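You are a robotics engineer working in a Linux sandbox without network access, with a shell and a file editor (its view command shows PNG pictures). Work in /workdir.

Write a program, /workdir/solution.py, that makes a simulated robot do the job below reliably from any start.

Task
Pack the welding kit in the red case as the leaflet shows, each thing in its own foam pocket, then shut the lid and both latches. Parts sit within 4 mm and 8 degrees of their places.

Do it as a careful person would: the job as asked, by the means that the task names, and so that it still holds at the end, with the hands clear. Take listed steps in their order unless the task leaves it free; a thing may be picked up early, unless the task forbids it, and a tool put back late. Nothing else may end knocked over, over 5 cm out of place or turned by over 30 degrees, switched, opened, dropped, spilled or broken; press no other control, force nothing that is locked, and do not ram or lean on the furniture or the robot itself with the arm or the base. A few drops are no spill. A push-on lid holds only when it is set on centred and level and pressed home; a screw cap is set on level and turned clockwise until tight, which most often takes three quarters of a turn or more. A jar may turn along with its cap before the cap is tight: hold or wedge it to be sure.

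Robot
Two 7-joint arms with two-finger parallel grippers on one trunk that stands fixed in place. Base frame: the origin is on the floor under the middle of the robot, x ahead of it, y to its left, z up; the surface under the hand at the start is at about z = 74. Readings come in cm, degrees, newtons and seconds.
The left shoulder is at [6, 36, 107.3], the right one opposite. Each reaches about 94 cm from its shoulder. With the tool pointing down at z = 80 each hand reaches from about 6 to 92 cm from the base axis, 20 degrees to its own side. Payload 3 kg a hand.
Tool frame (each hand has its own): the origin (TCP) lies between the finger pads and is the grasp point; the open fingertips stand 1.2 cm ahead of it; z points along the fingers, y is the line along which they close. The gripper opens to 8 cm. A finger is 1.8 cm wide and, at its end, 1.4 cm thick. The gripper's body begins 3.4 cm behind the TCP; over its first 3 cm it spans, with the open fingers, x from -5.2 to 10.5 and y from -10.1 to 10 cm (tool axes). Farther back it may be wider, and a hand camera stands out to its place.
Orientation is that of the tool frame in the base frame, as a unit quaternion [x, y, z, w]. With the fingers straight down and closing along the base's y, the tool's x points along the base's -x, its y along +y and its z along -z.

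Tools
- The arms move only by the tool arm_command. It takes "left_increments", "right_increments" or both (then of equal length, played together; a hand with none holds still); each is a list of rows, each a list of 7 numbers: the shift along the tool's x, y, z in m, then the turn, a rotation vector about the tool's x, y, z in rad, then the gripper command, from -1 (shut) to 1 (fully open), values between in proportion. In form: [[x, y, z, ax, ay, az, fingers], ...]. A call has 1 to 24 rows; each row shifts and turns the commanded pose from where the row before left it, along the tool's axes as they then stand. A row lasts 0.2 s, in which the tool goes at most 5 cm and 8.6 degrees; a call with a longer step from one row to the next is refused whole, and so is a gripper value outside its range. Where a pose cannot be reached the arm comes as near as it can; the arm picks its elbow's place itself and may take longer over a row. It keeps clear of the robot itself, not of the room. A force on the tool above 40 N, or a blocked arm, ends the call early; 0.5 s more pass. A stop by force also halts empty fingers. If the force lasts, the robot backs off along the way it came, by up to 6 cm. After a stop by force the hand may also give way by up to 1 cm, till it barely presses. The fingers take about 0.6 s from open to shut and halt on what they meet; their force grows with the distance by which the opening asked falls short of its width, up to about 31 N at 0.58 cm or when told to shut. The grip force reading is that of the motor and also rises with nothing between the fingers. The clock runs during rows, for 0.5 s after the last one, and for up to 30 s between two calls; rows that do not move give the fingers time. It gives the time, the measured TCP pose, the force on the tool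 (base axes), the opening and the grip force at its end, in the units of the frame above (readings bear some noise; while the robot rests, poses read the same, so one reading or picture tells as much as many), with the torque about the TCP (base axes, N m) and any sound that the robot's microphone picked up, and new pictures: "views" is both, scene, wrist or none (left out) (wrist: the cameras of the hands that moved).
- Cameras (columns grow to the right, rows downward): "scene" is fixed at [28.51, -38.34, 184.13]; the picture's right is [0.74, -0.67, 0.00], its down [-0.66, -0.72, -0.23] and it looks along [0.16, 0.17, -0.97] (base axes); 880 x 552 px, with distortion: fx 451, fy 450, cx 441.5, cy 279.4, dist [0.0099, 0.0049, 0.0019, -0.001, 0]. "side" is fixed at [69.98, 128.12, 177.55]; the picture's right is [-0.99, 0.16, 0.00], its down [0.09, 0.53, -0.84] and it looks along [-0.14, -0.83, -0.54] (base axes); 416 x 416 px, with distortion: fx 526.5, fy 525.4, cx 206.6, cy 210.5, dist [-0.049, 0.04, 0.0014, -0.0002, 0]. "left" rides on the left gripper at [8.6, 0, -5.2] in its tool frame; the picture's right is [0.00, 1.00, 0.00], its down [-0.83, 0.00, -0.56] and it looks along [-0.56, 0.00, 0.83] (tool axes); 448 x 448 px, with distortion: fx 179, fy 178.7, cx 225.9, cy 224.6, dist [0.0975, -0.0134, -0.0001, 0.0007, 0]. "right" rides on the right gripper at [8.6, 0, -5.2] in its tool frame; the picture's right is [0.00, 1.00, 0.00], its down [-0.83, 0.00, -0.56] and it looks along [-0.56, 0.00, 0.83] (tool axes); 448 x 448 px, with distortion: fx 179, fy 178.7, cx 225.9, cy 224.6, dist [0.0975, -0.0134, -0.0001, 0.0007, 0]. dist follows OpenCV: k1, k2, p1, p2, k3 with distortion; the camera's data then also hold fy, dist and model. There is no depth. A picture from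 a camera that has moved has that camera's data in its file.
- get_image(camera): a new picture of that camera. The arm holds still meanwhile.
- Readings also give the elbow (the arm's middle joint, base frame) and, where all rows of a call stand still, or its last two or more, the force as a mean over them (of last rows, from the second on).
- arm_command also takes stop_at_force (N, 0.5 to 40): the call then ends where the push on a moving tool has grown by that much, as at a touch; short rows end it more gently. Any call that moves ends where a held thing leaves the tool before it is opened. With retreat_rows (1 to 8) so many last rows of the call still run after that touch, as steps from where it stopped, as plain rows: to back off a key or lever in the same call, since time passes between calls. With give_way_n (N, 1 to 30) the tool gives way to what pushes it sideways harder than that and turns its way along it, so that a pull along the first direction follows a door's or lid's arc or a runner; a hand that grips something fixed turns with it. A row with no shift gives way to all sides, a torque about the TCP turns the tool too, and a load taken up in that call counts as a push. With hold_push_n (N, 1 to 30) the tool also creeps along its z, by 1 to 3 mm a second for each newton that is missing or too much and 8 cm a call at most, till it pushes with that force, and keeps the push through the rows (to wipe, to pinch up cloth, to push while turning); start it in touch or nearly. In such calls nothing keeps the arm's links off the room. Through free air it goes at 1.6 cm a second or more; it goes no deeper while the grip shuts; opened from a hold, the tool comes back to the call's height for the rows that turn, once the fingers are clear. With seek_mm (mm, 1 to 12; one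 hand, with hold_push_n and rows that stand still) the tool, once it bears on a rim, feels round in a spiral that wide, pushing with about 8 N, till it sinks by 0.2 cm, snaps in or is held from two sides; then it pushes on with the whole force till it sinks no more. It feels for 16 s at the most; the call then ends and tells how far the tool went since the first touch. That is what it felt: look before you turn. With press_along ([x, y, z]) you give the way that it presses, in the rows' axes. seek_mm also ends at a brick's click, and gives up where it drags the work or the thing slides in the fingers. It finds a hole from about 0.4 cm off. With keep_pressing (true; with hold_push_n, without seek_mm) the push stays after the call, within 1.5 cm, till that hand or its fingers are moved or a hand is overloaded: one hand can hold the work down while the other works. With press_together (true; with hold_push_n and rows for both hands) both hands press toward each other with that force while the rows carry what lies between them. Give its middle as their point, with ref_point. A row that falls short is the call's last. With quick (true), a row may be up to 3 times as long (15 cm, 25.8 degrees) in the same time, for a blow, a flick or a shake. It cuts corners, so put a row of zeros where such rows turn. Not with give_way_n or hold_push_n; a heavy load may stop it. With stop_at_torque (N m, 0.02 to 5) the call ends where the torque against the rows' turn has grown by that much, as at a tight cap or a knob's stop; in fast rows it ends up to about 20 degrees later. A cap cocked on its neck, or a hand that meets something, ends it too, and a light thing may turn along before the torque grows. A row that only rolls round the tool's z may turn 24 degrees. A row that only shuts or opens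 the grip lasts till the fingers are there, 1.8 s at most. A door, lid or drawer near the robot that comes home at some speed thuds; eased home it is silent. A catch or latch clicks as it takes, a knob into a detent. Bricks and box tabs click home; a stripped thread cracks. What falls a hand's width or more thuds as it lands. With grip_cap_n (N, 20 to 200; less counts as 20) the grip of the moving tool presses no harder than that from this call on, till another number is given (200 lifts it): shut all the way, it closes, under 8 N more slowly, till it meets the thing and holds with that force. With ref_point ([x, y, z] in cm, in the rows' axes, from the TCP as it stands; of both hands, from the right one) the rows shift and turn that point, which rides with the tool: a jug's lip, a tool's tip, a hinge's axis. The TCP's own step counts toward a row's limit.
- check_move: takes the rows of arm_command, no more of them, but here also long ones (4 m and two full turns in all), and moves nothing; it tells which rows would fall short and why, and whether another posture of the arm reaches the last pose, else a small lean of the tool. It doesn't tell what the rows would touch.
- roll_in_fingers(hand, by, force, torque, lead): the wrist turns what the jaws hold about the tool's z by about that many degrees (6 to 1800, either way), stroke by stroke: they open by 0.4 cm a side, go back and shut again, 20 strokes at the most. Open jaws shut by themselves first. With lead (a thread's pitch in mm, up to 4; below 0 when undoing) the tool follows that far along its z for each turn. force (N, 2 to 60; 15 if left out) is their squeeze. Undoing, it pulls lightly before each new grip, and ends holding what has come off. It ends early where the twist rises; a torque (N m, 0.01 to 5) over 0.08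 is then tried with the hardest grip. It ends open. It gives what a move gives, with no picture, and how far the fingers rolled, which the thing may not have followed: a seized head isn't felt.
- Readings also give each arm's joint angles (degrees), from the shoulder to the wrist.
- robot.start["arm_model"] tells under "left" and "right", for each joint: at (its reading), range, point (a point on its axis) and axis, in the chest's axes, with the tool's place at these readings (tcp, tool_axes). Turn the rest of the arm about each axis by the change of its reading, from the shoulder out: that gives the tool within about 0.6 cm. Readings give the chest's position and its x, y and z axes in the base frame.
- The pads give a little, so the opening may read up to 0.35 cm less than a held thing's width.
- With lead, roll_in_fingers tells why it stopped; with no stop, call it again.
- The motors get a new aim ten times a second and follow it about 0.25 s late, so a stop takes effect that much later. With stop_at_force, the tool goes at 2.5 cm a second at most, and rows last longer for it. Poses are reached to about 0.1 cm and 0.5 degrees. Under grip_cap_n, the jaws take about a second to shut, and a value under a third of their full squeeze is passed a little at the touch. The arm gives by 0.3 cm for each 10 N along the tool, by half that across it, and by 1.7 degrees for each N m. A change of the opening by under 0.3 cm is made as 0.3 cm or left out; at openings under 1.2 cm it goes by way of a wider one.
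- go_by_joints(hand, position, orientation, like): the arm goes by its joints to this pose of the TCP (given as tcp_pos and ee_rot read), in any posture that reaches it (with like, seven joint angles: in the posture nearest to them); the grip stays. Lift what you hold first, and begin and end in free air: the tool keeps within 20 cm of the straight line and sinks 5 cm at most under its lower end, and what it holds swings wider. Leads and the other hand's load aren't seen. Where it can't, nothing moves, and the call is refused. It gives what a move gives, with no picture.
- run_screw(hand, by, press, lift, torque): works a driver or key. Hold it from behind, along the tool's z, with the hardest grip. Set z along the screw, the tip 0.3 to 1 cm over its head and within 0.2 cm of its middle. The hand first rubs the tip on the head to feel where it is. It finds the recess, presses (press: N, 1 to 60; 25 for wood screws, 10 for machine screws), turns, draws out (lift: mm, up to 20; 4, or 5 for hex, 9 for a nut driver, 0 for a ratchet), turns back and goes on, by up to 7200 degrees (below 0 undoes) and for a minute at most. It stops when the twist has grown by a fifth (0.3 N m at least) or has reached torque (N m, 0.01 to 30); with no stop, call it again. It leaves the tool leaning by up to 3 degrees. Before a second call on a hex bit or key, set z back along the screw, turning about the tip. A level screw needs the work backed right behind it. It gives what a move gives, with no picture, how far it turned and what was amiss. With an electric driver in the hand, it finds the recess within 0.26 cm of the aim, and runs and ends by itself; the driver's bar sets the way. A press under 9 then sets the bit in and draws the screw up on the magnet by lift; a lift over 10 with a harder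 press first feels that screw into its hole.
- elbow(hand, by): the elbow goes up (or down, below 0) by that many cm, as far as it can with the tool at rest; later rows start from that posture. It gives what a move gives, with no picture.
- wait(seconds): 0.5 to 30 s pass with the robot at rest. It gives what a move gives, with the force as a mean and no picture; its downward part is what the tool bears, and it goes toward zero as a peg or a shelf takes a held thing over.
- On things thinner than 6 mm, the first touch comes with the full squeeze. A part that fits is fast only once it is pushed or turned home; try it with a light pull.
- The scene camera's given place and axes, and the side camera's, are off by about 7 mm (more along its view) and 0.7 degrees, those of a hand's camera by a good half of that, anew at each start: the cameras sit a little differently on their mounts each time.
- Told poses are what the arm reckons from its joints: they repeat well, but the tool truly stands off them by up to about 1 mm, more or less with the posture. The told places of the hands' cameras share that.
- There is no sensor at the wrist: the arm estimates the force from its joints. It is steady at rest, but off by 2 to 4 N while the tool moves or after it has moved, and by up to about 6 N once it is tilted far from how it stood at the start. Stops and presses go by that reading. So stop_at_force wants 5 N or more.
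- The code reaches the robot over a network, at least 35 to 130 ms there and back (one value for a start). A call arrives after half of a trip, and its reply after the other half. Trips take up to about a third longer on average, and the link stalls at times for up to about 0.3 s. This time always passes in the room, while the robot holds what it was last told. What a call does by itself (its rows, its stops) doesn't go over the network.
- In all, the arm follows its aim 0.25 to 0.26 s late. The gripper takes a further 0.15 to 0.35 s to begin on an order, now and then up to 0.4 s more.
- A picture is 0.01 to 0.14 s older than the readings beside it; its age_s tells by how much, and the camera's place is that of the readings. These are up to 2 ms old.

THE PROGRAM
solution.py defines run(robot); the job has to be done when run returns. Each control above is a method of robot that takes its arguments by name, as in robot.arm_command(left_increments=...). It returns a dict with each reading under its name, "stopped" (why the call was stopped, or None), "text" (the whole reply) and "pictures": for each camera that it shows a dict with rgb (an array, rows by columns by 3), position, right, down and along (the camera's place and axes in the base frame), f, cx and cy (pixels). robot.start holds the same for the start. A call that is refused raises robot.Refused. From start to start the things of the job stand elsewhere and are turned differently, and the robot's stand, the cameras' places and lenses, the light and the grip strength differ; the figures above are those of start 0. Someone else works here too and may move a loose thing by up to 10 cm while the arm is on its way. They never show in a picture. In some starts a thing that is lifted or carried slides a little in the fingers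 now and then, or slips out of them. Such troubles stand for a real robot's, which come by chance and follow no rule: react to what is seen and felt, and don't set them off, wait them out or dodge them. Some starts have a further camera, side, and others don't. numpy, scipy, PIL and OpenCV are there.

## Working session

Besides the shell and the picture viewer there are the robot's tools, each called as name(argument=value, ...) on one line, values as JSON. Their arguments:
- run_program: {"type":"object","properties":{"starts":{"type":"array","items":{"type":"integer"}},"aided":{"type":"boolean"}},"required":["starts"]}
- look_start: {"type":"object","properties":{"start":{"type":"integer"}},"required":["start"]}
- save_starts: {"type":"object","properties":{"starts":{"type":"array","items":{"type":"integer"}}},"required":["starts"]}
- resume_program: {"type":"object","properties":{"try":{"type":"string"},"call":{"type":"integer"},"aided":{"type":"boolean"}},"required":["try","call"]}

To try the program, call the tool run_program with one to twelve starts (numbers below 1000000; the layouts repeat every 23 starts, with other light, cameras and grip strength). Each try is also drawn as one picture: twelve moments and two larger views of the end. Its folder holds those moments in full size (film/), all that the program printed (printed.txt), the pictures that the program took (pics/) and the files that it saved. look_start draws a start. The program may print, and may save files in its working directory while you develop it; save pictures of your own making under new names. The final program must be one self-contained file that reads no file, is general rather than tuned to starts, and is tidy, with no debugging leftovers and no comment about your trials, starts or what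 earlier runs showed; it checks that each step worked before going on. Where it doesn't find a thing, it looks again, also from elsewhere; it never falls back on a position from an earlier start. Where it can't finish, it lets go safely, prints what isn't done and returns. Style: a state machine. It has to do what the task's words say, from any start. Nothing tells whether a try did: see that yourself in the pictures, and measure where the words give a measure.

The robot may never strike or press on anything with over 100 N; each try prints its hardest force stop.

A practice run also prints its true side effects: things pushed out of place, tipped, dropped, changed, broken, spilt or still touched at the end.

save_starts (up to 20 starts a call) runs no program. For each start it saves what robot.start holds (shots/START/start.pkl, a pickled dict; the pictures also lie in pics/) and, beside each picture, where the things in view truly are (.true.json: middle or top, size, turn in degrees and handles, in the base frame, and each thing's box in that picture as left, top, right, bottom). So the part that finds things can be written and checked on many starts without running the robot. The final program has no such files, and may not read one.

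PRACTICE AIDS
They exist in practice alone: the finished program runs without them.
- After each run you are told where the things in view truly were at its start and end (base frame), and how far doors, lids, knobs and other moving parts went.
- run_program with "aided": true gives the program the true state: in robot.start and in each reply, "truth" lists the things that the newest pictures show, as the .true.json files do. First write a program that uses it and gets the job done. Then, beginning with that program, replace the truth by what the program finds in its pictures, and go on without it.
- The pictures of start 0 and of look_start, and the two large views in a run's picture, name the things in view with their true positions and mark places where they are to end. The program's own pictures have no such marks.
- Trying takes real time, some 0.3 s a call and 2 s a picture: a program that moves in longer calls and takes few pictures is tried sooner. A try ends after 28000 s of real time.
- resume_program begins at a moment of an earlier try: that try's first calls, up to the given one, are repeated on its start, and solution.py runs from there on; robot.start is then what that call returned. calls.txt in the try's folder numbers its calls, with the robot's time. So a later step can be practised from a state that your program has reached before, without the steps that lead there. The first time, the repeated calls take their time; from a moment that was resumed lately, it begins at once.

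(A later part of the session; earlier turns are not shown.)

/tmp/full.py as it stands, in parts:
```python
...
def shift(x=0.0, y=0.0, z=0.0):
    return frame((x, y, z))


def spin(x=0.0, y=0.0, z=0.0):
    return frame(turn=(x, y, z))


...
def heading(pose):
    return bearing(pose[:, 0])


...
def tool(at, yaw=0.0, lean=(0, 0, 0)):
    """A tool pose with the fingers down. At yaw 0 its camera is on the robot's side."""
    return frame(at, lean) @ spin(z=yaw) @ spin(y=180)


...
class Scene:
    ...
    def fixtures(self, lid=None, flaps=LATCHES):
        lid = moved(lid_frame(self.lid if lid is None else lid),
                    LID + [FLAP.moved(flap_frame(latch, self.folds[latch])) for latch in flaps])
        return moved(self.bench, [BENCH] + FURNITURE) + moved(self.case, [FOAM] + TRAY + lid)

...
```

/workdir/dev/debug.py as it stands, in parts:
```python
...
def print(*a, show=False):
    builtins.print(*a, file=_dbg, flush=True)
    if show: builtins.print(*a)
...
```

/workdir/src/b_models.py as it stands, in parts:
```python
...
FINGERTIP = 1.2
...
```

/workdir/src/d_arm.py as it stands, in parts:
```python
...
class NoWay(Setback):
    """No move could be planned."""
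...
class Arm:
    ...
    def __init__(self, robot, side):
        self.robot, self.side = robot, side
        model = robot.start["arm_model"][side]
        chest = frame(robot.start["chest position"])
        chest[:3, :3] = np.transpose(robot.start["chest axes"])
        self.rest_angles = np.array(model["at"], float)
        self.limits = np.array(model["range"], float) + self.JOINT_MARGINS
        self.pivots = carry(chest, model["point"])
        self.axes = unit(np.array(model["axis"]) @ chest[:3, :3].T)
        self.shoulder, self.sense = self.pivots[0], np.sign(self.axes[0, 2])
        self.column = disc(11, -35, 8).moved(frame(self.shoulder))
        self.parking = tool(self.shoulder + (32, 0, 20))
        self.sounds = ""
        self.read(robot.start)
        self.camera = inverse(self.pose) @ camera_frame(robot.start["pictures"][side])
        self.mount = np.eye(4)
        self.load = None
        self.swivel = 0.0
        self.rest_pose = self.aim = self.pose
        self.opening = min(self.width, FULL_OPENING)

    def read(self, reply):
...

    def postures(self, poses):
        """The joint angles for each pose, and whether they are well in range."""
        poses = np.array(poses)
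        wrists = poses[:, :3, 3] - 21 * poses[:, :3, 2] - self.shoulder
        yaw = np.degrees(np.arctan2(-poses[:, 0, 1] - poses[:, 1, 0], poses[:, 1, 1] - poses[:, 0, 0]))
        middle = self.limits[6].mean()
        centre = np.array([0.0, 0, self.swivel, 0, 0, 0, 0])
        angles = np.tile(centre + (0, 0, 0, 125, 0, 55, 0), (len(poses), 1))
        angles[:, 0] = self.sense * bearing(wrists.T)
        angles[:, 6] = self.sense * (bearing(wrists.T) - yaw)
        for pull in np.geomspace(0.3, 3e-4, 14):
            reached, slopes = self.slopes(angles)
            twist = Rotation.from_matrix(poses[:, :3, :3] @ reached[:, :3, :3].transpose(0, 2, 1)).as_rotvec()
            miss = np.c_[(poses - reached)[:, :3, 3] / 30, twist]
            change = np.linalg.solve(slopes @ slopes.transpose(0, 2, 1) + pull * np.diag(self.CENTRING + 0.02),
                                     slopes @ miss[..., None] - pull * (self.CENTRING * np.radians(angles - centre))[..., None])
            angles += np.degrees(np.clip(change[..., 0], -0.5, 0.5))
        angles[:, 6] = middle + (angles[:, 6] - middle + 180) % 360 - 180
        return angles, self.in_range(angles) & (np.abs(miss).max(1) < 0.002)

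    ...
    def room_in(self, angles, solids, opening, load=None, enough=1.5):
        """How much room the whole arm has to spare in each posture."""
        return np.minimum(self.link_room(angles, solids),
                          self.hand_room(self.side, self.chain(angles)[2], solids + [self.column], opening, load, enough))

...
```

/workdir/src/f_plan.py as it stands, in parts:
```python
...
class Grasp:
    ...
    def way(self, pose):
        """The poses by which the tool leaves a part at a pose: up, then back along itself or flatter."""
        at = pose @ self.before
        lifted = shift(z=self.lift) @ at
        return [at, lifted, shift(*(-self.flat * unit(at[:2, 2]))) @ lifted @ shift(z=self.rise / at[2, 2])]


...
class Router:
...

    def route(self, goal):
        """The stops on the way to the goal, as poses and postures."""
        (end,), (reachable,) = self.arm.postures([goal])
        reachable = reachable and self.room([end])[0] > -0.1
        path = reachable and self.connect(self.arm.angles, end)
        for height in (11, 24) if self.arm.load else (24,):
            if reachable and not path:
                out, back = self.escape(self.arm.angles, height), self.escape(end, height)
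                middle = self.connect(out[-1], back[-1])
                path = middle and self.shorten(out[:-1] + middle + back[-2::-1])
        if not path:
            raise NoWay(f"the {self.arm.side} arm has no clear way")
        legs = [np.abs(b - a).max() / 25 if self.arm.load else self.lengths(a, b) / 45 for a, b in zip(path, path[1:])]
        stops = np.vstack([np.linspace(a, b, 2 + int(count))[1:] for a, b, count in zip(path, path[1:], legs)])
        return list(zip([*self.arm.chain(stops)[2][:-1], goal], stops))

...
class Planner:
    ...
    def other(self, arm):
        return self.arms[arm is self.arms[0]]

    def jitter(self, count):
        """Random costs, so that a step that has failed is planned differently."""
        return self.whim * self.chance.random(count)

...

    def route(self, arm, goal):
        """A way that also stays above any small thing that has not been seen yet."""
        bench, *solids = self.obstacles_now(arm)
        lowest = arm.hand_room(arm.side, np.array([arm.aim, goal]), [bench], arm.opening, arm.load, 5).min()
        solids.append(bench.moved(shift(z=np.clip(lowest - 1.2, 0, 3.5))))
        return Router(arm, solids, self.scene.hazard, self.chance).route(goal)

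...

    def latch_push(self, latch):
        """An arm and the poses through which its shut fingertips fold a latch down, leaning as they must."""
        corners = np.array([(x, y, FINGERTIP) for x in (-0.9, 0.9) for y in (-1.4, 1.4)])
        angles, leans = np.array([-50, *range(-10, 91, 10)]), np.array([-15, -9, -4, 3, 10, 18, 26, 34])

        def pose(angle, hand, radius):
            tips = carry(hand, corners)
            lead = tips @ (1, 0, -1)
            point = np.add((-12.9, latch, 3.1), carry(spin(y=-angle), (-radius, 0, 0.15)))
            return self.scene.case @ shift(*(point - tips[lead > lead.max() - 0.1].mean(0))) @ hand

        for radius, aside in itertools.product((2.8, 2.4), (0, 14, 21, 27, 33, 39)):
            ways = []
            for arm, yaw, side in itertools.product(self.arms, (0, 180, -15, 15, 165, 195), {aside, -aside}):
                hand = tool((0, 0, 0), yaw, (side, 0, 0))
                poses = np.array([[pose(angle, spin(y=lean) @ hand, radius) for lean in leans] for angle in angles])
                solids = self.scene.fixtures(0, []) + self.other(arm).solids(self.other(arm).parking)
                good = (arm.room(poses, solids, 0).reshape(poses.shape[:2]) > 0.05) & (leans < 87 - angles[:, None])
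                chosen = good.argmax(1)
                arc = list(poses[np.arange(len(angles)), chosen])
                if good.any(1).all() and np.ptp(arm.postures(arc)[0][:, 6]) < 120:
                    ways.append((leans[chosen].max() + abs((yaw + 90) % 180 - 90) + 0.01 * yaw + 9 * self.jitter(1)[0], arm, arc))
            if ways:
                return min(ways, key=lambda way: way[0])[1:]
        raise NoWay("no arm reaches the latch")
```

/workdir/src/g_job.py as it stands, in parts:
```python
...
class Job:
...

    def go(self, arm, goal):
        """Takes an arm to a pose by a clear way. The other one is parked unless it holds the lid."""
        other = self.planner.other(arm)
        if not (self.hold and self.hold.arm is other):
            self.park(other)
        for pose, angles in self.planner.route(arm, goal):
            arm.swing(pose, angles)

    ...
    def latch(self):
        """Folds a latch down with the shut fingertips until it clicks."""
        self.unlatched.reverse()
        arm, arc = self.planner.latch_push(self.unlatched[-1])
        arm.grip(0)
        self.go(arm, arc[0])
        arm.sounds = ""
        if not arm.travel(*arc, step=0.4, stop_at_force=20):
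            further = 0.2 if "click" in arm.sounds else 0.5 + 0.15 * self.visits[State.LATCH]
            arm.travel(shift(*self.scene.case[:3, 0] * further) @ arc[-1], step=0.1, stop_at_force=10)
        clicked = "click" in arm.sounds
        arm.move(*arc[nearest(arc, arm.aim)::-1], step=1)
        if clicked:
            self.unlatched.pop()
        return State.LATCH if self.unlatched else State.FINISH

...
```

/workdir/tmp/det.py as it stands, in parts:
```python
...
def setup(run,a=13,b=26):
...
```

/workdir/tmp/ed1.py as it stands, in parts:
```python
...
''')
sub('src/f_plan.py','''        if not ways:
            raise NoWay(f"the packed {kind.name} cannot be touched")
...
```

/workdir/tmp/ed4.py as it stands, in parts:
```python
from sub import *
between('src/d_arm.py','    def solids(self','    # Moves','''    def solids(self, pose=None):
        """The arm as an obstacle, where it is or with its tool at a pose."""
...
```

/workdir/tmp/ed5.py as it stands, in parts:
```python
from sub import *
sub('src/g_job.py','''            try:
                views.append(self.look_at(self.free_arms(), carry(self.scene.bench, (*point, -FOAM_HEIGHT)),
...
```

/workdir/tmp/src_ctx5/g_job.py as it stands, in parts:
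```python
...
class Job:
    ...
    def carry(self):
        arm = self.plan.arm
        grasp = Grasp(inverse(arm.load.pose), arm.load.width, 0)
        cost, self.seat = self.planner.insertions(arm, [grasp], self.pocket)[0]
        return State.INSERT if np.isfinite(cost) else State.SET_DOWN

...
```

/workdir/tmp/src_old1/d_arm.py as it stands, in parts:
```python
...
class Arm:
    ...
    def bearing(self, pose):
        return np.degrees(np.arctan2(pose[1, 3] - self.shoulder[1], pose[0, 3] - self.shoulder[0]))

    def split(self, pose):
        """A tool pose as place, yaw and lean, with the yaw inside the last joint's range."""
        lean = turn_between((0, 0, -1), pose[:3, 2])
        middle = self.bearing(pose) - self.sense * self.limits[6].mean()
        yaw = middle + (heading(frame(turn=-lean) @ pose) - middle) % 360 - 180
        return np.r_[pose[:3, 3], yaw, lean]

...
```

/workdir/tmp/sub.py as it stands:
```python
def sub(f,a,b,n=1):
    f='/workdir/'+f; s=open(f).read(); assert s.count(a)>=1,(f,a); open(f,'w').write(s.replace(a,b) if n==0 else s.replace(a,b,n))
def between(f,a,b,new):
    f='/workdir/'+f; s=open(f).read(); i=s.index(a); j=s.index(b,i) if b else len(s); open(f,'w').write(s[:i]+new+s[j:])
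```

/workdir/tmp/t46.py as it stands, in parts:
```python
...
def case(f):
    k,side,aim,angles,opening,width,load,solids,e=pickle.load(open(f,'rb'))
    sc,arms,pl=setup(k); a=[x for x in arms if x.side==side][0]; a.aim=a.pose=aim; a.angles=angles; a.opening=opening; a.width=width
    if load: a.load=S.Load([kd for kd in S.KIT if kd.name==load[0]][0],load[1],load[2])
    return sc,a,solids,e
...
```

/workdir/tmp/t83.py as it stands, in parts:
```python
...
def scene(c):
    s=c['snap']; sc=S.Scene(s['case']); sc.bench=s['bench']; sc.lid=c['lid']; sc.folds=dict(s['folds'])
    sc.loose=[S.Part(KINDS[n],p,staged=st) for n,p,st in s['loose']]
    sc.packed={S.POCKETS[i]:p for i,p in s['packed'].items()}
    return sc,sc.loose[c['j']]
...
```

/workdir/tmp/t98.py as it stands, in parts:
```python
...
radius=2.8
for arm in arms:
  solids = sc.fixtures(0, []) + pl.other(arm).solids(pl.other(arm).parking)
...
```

```bash
cd /workdir/tmp; python - <<'E'
from sub import *
sub('src/d_arm.py','''        self.swivel = 0.0
''','')
between('src/d_arm.py','    def postures(self, poses):','        for pull in','''    def postures(self, poses, twist=0.0):
        """The joint angles for each pose, with the forearm twisted by about so much, and whether they are well in range."""
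        poses = np.array(poses)
        wrists = poses[:, :3, 3] - 21 * poses[:, :3, 2] - self.shoulder
        yaw = np.degrees(np.arctan2(-poses[:, 0, 1] - poses[:, 1, 0], poses[:, 1, 1] - poses[:, 0, 0]))
        middle, centre = self.limits[6].mean(), np.array([0.0, 0, 0, 0, twist, 0, 0])
        angles = np.tile([0.0, 0, 0, 160, twist, 10, 0] if twist else [0.0, 0, 0, 125, 0, 55, 0], (len(poses), 1))
        angles[:, 0] = self.sense * bearing(wrists.T)
        angles[:, 6] = self.sense * (bearing(wrists.T) - yaw) - twist
''')
between('src/f_plan.py','    def latch_push(self, latch):',None,'''    def latch_push(self, latch):
        """An arm, the poses through which its shut fingertips fold a latch down, and the twist of its forearm.

        The fingers lean as they must. Very near its shoulder, an arm reaches only with its wrist turned outward.
        """
        corners = np.array([(x, y, FINGERTIP) for x in (-0.9, 0.9) for y in (-1.4, 1.4)])
        angles, leans = np.array([-50, *range(-10, 91, 10)]), np.array([-15, -9, -4, 3, 10, 18, 26, 34])

        def pose(angle, hand):
            tips = carry(hand, corners)
            lead = tips @ (1, 0, -1)
            point = np.add((-12.9, latch, 3.1), carry(spin(y=-angle), (-2.8, 0, 0.15)))
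            return self.scene.case @ shift(*(point - tips[lead > lead.max() - 0.1].mean(0))) @ hand

        for aside, twisted in ((0, 0), (14, 0), (21, 0), (0, 130), (7, 130), (27, 0), (33, 0)):
            ways = []
            for arm, yaw, side, twist in itertools.product(self.arms, (0, 180, -15, 15, 165, 195), {aside, -aside},
                                                           {twisted, -twisted}):
                hand = tool((0, 0, 0), yaw, (side, 0, 0))
                poses = np.array([pose(angle, spin(y=lean) @ hand) for angle in angles for lean in leans])
                solids = self.scene.fixtures(0, []) + self.other(arm).solids(self.other(arm).parking)
                postures, good = arm.postures(poses, twist)
                good = (good & (arm.room_in(postures, solids, 0) > 0.05)).reshape(-1, len(leans)) & (leans < 87 - angles[:, None])
                chosen = good.argmax(1) + len(leans) * np.arange(len(angles))
                if good.any(1).all() and np.abs(np.diff(postures[chosen], axis=0)).max() < 45:
                    cost = leans[good.argmax(1)].max() + abs((yaw + 90) % 180 - 90) + 0.01 * yaw + 9 * self.jitter(1)[0]
                    ways.append((cost, arm, list(poses[chosen]), twist))
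            if ways:
                return min(ways, key=lambda way: way[0])[1:]
        raise NoWay("no arm reaches the latch")
''')
sub('src/f_plan.py','''    def route(self, goal):
        """The stops on the way to the goal, as poses and postures."""
        (end,), (reachable,) = self.arm.postures([goal])''','''    def route(self, goal, twist=0.0):
        """The stops on the way to the goal, as poses and postures."""
        (end,), (reachable,) = self.arm.postures([goal], twist)''')
sub('src/f_plan.py','def route(self, arm, goal):','def route(self, arm, goal, twist=0.0):')
sub('src/f_plan.py','self.chance).route(goal)','self.chance).route(goal, twist)')
sub('src/g_job.py','def go(self, arm, goal):','def go(self, arm, goal, twist=0.0):')
sub('src/g_job.py','self.planner.route(arm, goal):','self.planner.route(arm, goal, twist):')
sub('src/g_job.py','arm, arc = self.planner.latch_push','arm, arc, twist = self.planner.latch_push')
sub('src/g_job.py','self.go(arm, arc[0])','self.go(arm, arc[0], twist)')
E
cd ..; ./build.sh dev/debug.py; cd tmp; cat > t101.py <<'E'
from why import *
import time
for k in map(int,sys.argv[1:]):
    sc,arms,pl=setup(k,0); sc.loose=[]; sc.lid=0; out=[]; t=time.time()
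    for a in arms: a.pose=a.aim=a.parking; a.angles=a.postures([a.parking])[0][0]
    for l in S.LATCHES:
        try:
            a,arc,tw=pl.latch_push(l); q=a.postures(arc,tw)[0]
            out.append(f"{a.side[0]} tw{tw} yaw{S.heading(arc[0])-180:.0f} slant{min(map(S.slant,arc)):.0f}-{max(map(S.slant,arc)):.0f} step{np.abs(np.diff(q,axis=0)).max():.0f} j4 {q[:,3].min():.0f}-{q[:,3].max():.0f} j5 {q[:,4].min():.0f}..{q[:,4].max():.0f}")
            a.opening=a.width=0; out.append(str(len(pl.route(a,arc[0],tw))))
        except S.NoWay as e: out.append(str(e))
    print(k,sc.case[:2,3].round(),' | '.join(out),f'{time.time()-t:.0f}s',flush=True)
E
(OMP_NUM_THREADS=1 python t101.py 0 1 2 3 4 5 6 7 8 9 10 11 > a0.txt 2>&1 & OMP_NUM_THREADS=1 python t101.py 12 13 14 15 16 17 18 19 20 21 22 > a1.txt 2>&1; wait); cat a0.txt a1.txt
```

```text
0 [ 47. -19.] l tw0 yaw-0 slant3-15 step23 j4 85-90 j5 -19..3 | 3 | l tw0 yaw-0 slant15-15 step4 j4 134-138 j5 -42..-37 | 3 1s
1 [ 57. -19.] l tw0 yaw-0 slant15-15 step2 j4 77-83 j5 -17..-17 | 3 | l tw0 yaw-0 slant15-15 step3 j4 125-130 j5 -34..-31 | 3 1s
2 [ 56. -19.] l tw0 yaw-0 slant15-15 step2 j4 78-83 j5 -18..-17 | 3 | l tw0 yaw-0 slant15-15 step3 j4 125-130 j5 -34..-31 | 3 1s
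3 [56. -9.] l tw0 yaw-0 slant15-15 step2 j4 103-107 j5 -23..-22 | 3 | r tw0 yaw-0 slant15-15 step5 j4 134-139 j5 -45..-38 | 3 1s
4 [56. -9.] l tw0 yaw-360 slant15-15 step2 j4 103-108 j5 -23..-22 | 3 | r tw0 yaw-360 slant15-15 step5 j4 135-140 j5 -46..-39 | 3 1s
5 [47. -9.] l tw0 yaw-360 slant15-15 step2 j4 112-116 j5 -26..-25 | 3 | r tw0 yaw-180 slant15-15 step6 j4 142-147 j5 -58..-47 | 3 1s
6 [57. -9.] l tw0 yaw-360 slant15-15 step2 j4 103-107 j5 -23..-22 | 3 | r tw0 yaw-360 slant15-15 step4 j4 134-138 j5 -44..-38 | 3 1s
7 [46. -9.] l tw0 yaw-359 slant15-15 step2 j4 112-115 j5 -26..-25 | 3 | r tw0 yaw-179 slant15-15 step6 j4 143-148 j5 -60..-48 | 3 1s
8 [ 56. -19.] l tw0 yaw-0 slant15-15 step2 j4 78-83 j5 -18..-17 | 3 | l tw0 yaw-0 slant15-15 step3 j4 126-130 j5 -34..-31 | 3 1s
9 [ 41. -14.] l tw0 yaw-165 slant9-15 step10 j4 108-111 j5 -24..-14 | 3 | r tw0 yaw-180 slant15-15 step8 j4 150-158 j5 -79..-59 | 3 1s
10 [56. -9.] l tw0 yaw-0 slant15-15 step2 j4 103-107 j5 -23..-22 | 3 | r tw0 yaw-0 slant15-15 step5 j4 134-139 j5 -45..-39 | 3 1s
11 [ 57. -19.] l tw0 yaw-0 slant15-15 step2 j4 76-81 j5 -17..-17 | 3 | l tw0 yaw-0 slant15-15 step3 j4 124-129 j5 -33..-30 | 3 1s
12 [46. -9.] l tw0 yaw-0 slant15-15 step2 j4 114-117 j5 -27..-25 | 3 | r tw0 yaw-180 slant15-15 step5 j4 142-147 j5 -57..-46 | 3 1s
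13 [ 47. -29.] r tw130 yaw-15 slant9-15 step27 j4 156-167 j5 121..144 | 2 | l tw0 yaw-360 slant15-15 step2 j4 118-121 j5 -29..-27 | 3 3s
14 [ 47. -10.] l tw0 yaw-360 slant15-15 step2 j4 110-114 j5 -25..-24 | 3 | r tw0 yaw-180 slant15-15 step6 j4 143-149 j5 -62..-49 | 3 1s
15 [ 56. -10.] l tw0 yaw-0 slant15-15 step2 j4 103-107 j5 -23..-22 | 3 | r tw0 yaw-0 slant15-15 step5 j4 135-139 j5 -45..-39 | 3 1s
16 [ 51. -14.] l tw0 yaw-360 slant15-15 step2 j4 99-103 j5 -22..-21 | 3 | l tw0 yaw-360 slant15-15 step5 j4 137-142 j5 -50..-42 | 3 1s
17 [47. -9.] l tw0 yaw-0 slant15-15 step2 j4 113-116 j5 -26..-25 | 3 | r tw0 yaw-180 slant15-15 step5 j4 141-147 j5 -58..-46 | 3 1s
18 [ 51. -24.] l tw0 yaw-0 slant9-15 step7 j4 69-74 j5 -17..-9 | 4 | l tw0 yaw-0 slant15-15 step3 j4 123-127 j5 -32..-30 | 3 1s
19 [ 51. -15.] l tw0 yaw-360 slant15-15 step2 j4 96-100 j5 -21..-20 | 3 | l tw0 yaw-360 slant15-15 step5 j4 136-141 j5 -48..-41 | 3 1s
20 [ 41. -35.] no arm reaches the latch | l tw0 yaw-0 slant9-15 step10 j4 109-112 j5 -25..-14 | 3 6s
21 [56. -9.] l tw0 yaw-0 slant15-15 step2 j4 104-109 j5 -23..-22 | 3 | r tw0 yaw-0 slant15-15 step4 j4 133-138 j5 -43..-38 | 3 1s
22 [ 57. -19.] l tw0 yaw-0 slant15-15 step2 j4 77-82 j5 -17..-17 | 3 | l tw0 yaw-0 slant15-15 step3 j4 125-129 j5 -33..-30 | 3 1s
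```

```bash
cd /workdir/tmp; cat > t99.py <<'E'
exec(open('t98.py').read().split('for arm in arms:')[0])
arm=arms[0]
solids = sc.fixtures(0, []) + pl.other(arm).solids(pl.other(arm).parking)
for tw in (130,-130):
  for side in (-14,-7,0,7,14):
    hand = S.tool((0, 0, 0), 0, (side, 0, 0))
    P=np.array([pose(a,S.spin(y=l)@hand,2.8) for a,l in ((-50,-15),(0,-15),(90,-15),(90,-9))])
    q,ok=arm.postures(P,tw); r=arm.room_in(q,solids,0)
    print(tw,side,' '.join(f"{x.round().astype(int).tolist()}{'+' if o else '-'}{y:.1f}".replace(' ','') for x,o,y in zip(q,ok,r)))
E
python t99.py
```

```text
130 -14 [-36,-11,4,175,210,7,120]--3.6 [-34,-3,1,173,201,10,127]--3.5 [-26,7,-2,167,201,15,133]--0.9 [27,11,-33,172,124,11,-136]--1.3
130 -7 [-27,-4,3,168,173,0,-197]--1.3 [-27,0,0,169,174,5,-201]--2.2 [-22,10,-3,164,178,10,-202]-0.1 [-12,12,-12,160,184,3,-207]-0.4
130 0 [-9,-7,0,174,129,3,-138]--0.5 [-15,-1,0,172,143,7,-158]--1.3 [-16,10,-1,165,153,10,-169]-0.6 [-10,12,-2,162,144,4,-156]-0.6
130 7 [-7,-13,0,181,102,9,-109]--0.9 [-11,-5,0,177,119,11,-130]--1.7 [-13,7,0,168,131,14,-144]+0.2 [-8,8,0,168,117,9,-126]+0.4
130 14 [-18,-17,2,183,81,18,-97]--0.3 [-18,-8,0,180,96,18,-115]--1.1 [-17,6,0,171,110,19,-129]-0.6 [-13,5,0,171,97,16,-112]-0.3
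-130 -14 [-35,-8,-1,173,-149,6,115]--2.4 [-33,-3,0,173,-159,10,127]--3.5 [-29,7,1,167,-159,15,132]--0.9 [-33,8,0,166,-142,12,110]-0.2
-130 -7 [-23,-4,-3,168,-184,0,-202]--1.3 [-27,0,0,169,-185,5,-201]--2.2 [-30,10,3,164,-179,10,-207]-0.1 [-37,11,3,161,-158,4,125]-0.4
-130 0 [-51,-4,3,192,-33,-21,-15]--0.5 [-86,-7,-28,201,-112,3,48]--8.2 [-23,10,5,164,-205,9,-173]-0.6 [-56,15,21,159,-164,0,128]-0.6
-130 7 [-63,-1,0,185,-74,-17,10]--0.9 [-54,7,-3,189,-44,-25,-16]--1.7 [-73,14,14,173,-119,3,75]--5.9 [-78,15,19,172,-105,0,52]--2.1
-130 14 [-66,8,1,173,-109,-20,42]--0.3 [-71,11,0,179,-86,-18,12]--1.1 [-52,21,-6,178,-58,-26,-4]-0.6 [-55,18,-2,172,-81,-16,21]-0.3
```

```bash
cd /workdir/tmp; cat > t99.py <<'E'
exec(open('t98.py').read().split('for arm in arms:')[0])
arm=arms[0]
solids = sc.fixtures(0, []) + pl.other(arm).solids(pl.other(arm).parking)
for tw,side in ((130,0),(130,7),(130,12)):
    hand = S.tool((0, 0, 0), 0, (side, 0, 0))
    print(tw,side,leans)
    for a in angles[[0,1,3,5,7,9,10,11]]:
        P=np.array([pose(a,S.spin(y=l)@hand,2.8) for l in leans[:6]])
        q,ok=arm.postures(P,tw); r=arm.room_in(q,solids,0)
        print(f'{a:4d}',' '.join(f"{x[3]:3.0f}/{x[4]:4.0f}/{x[5]:3.0f}{'+' if o else '-'}{y:4.1f} |" for x,o,y in zip(q,ok,r)))
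E
python t99.py
```

```text
130 0 [-15  -9  -4   3  10  18  26  34]
 -50 174/ 129/  3--0.5 | 180/  95/  0--0.2 | 186/  49/  5- 0.2 | 155/ 175/-20- 0.9 | 150/ 171/-26- 1.5 | 145/ 169/-34- 1.5 |
 -10 173/ 141/  6--1.3 | 173/ 124/  1--0.9 | 180/  86/  0--0.6 | 156/ 173/-16- 0.1 | 152/ 170/-23- 0.9 | 146/ 168/-31- 1.5 |
  10 171/ 146/  7--1.3 | 170/ 133/  2+-1.0 | 174/ 106/  0--0.6 | 156/ 171/-15- 0.0 | 151/ 168/-22- 0.8 | 146/ 167/-29- 1.4 |
  30 170/ 149/  9--1.1 | 168/ 140/  3+-0.8 | 170/ 118/  0+-0.4 | 155/ 169/-13- 0.2 | 151/ 167/-20- 1.1 | 145/ 166/-29- 0.4 |
  50 168/ 151/ 10--0.7 | 166/ 144/  4+-0.4 | 167/ 124/  0+ 0.0 | 154/ 166/-13- 0.7 | 149/ 166/-20- 0.4 | 144/ 166/-28--0.3 |
  70 166/ 153/ 10--0.1 | 164/ 145/  4- 0.3 | 165/ 126/  0+ 0.7 | 153/ 165/-12- 0.5 | 148/ 166/-20--0.1 | 142/ 166/-28--0.5 |
  80 166/ 153/ 10- 0.2 | 163/ 145/  4- 0.6 | 164/ 125/  0+ 0.7 | 152/ 165/-13- 0.1 | 147/ 166/-20--0.4 | 141/ 166/-29--0.5 |
  90 165/ 153/ 10- 0.6 | 162/ 144/  4- 0.6 | 164/ 124/  0+ 0.2 | 151/ 165/-13--0.3 | 146/ 166/-21--0.5 | 140/ 166/-29--0.5 |
130 7 [-15  -9  -4   3  10  18  26  34]
 -50 181/ 102/  9--0.9 | 184/  73/  9--0.5 | 186/  51/ 14--0.1 | 184/  29/ 21- 0.6 | 149/ 183/-28- 1.5 | 144/ 178/-36- 1.5 |
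 -10 178/ 116/ 11--1.7 | 180/  95/  8--1.3 | 183/  68/  9--0.9 | 184/  35/ 15--0.2 | 150/ 182/-25- 0.6 | 145/ 177/-32- 1.5 |
  10 176/ 122/ 12--1.7 | 177/ 105/  8--1.4 | 180/  82/  7--1.0 | 183/  40/ 11--0.3 | 150/ 181/-24- 0.6 | 145/ 177/-31- 1.3 |
  30 174/ 126/ 13--1.5 | 174/ 112/  9--1.2 | 177/  92/  7--0.8 | 181/  49/  9--0.1 | 149/ 180/-23- 0.8 | 144/ 176/-30- 0.4 |
  50 172/ 129/ 13--1.1 | 172/ 116/  9--0.7 | 174/  98/  7--0.3 | 178/  58/  8- 0.4 | 148/ 180/-22- 0.4 | 142/ 176/-30--0.4 |
  70 170/ 131/ 14+-0.5 | 170/ 118/  9+-0.1 | 171/ 100/  7- 0.3 | 176/  62/  8- 0.4 | 146/ 179/-22--0.2 | 141/ 176/-30--0.5 |
  80 169/ 131/ 14+-0.1 | 169/ 118/  9+ 0.3 | 171/ 100/  7+ 0.6 | 175/  62/  8- 0.1 | 145/ 179/-22--0.4 | 140/ 176/-30--0.5 |
  90 168/ 131/ 14+ 0.2 | 168/ 117/  9+ 0.4 | 170/  99/  7+ 0.1 | 174/  61/  8--0.4 | 145/ 179/-23--0.5 | 139/ 176/-31--0.5 |
130 12 [-15  -9  -4   3  10  18  26  34]
 -50 183/  86/ 15--0.5 | 184/  66/ 17--0.1 | 184/  50/ 20- 0.3 | 182/  32/ 25- 1.0 | 148/ 189/-31- 1.5 | 143/ 183/-37- 1.5 |
 -10 181/  99/ 16--1.2 | 182/  81/ 14--0.9 | 183/  61/ 15--0.5 | 182/  37/ 20- 0.2 | 180/  21/ 26- 1.0 | 144/ 182/-34- 1.5 |
  10 178/ 105/ 16--1.3 | 179/  89/ 14--0.9 | 181/  71/ 14--0.5 | 182/  42/ 17- 0.2 | 179/  22/ 23- 1.0 | 144/ 182/-33- 1.2 |
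  30 176/ 110/ 17--1.1 | 177/  96/ 14--0.7 | 178/  79/ 13--0.3 | 180/  48/ 15- 0.4 | 178/  23/ 20- 1.1 | 143/ 181/-32- 0.3 |
  50 174/ 114/ 17--0.7 | 174/ 101/ 14--0.3 | 175/  84/ 13- 0.1 | 178/  54/ 14- 0.8 | 177/  26/ 19- 0.3 | 141/ 181/-32--0.5 |
  70 172/ 116/ 17--0.1 | 172/ 103/ 14- 0.3 | 173/  87/ 13- 0.7 | 175/  57/ 13- 0.3 | 175/  28/ 18--0.2 | 139/ 181/-32--0.5 |
  80 171/ 116/ 17- 0.3 | 171/ 103/ 14- 0.7 | 173/  87/ 13- 0.6 | 175/  58/ 13- 0.1 | 174/  29/ 18--0.4 | 139/ 181/-32--0.5 |
  90 170/ 116/ 17+ 0.6 | 171/ 103/ 14+ 0.4 | 172/  87/ 13- 0.1 | 174/  58/ 13--0.4 | 173/  29/ 18--0.5 | 138/ 181/-33--0.5 |
```

```bash
cd /workdir/tmp; cat > t99.py <<'E'
exec(open('t98.py').read().split('for arm in arms:')[0])
arm=arms[0]
solids = sc.fixtures(0, []) + pl.other(arm).solids(pl.other(arm).parking)
sides=np.arange(-8,41,4); L=[-24,-19,-15,-9,-4,3,10,18,26,34]
print('    ',''.join(f'{s:3d}' for s in sides))
out={}
for a in (-50,0,40,70,90):
    rows=[]
    for l in L:
        best=np.full(len(sides),-9.); fam=np.zeros(len(sides))
        for yaw in (0,180):
          P=np.array([pose(a,S.spin(y=l)@S.tool((0,0,0),yaw,(s,0,0)),2.8) for s in sides])
          for tw in (0,130):
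            q,ok=arm.postures(P,tw); r=np.where(ok,arm.room_in(q,solids,0),-9); fam=np.where(r>best,q[:,4],fam); best=np.maximum(best,r)
        rows.append(''.join('  .' if b<-.3 else f"{min(9,int(round(b*10))):2d}{'t' if f>90 else ' '}" for b,f in zip(best,fam)))
    out[a]=rows
for grp in ((-50,0,40),(70,90)):
  print(grp)
  for i,l in enumerate(L): print(f'{l:3d}',' | '.join(out[a][i] for a in grp))
E
python t99.py
```

```text
      -8 -4  0  4  8 12 16 20 24 28 32 36 40
(-50, 0, 40)
-24   .  .  .  .  .  .  .  .  .  .  .  .  . |   .  .  .  .  .  .  .  .  .  .  .  .  . |   .  .  .  .  .  .  .  .  .  .  .  . 2 
-19   .  .  .  .  .  .  .  .  .  .  .  .  . |   .  .  .  .  .  .  .  .  .  .  .  .  . |   .  .  .  .  .  .  .  .  .  .  .  . 4 
-15   .  .  .  .  .  .  .  .  .  .  .  .  . |   .  .  .  .  .  .  .  .  .  .  .  .  . |   .  .  .  .  .  .  .  .  .  .  .  . 5 
 -9   .  .  .  .  .  .  .  .  .  .  .  .  . |   .  .  .  .  .  .  .  .  .  .  .  .  . |   .  . 9t 9t  .  .  .  .  .  .  .  . 8 
 -4  9t  .  .  .  .  .  .  .  .  .  .  . 9  |   . 9t  .  .  .  .  .  .  .  .  .  . 9  |   .  . 9t  .  .  .  .  .  .  .  . 9  9 
  3   .  .  .  .  .  .  .  .  .  .  . 9  9  |  9t  .  .  .  .  .  .  .  .  .  .  . 9  |  9t  .  .  .  .  .  .  .  .  .  . 3  1 
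 10   .  .  .  .  .  .  .  .  .  . 9  9  9  |   .  .  .  .  .  .  .  .  .  . 9  9  9  |   .  .  .  .  .  .  .  .  . 1 -1 -3   .
 18   .  .  .  .  .  .  .  . 9  9  9  9  9  |   .  .  .  .  .  .  .  . 9  9  9  8  6  |   .  .  .  .  .  .  .  .  .  .  .  .  .
 26  9   . 9  9  9  9  9  9  9  9  9  9  9  |   .  .  . 9  9  9  8  7  6  4  3  1 -1  |   .  .  .  .  .  .  .  .  .  .  .  .  .
 34  9  9  9  9  9  9  9  9  9  9  9  9  9  |  1  0  1  0  1  0 -1 -2 -3   .  .-3   . |   .  .  .  .  .  .  .  .  .  .  .  .  .
(70, 90)
-24   .  .  .  .  .  .  .  .  .  .  .-1   . |   .  .  .  .  .  .  .  .  .  . 1   .  .
-19   .  .  .  .  .  .  .  .  .  .  . 1   . |   .  .  .  . 9t 9t  .  .  .  . 1 -1   .
-15   .  .  . 5t 9t  .  .  .  .  .  . 3   . |   .  .  . 9t 8t 7t  .  .  .  . 0 -1   .
 -9   .  .  . 9t 9t  .  .  .  .  . 8  5 -1  |   .  .  . 5t 4t 4t  .  .  . 0 -1   .  .
 -4   .  . 9t 9t  .  .  .  .  .  . 3  1  1  |   .  . 2t 1t 1t  .  .  .  .-1 -1   .  .
  3  5t  .  .  .  .  .  .  .  .-1   .  .  . |   .  .  .  .  .  .  .  .  .  .  .  .  .
 10   .  .  .  .  .  .  .  .  .  .  .  .  . |   .  .  .  .  .  .  .  .  .  .  .  .  .
 18   .  .  .  .  .  .  .  .  .  .  .  .  . |   .  .  .  .  .  .  .  .  .  .  .  .  .
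 26   .  .  .  .  .  .  .  .  .  .  .  .  . |   .  .  .  .  .  .  .  .  .  .  .  .  .
 34   .  .  .  .  .  .  .  .  .  .  .  .  . |   .  .  .  .  .  .  .  .  .  .  .  .  .
```

```bash
cd /workdir && ls && wc -l src/*
```

```text
build.sh
debug.txt
dev
final.sh
pics
runs
shots
solution.py
src
start0
tmp
   261 src/a_geometry.py
   276 src/b_models.py
   308 src/c_vision.py
   237 src/d_arm.py
   247 src/e_scene.py
   605 src/f_plan.py
   575 src/g_job.py
  2509 total
```

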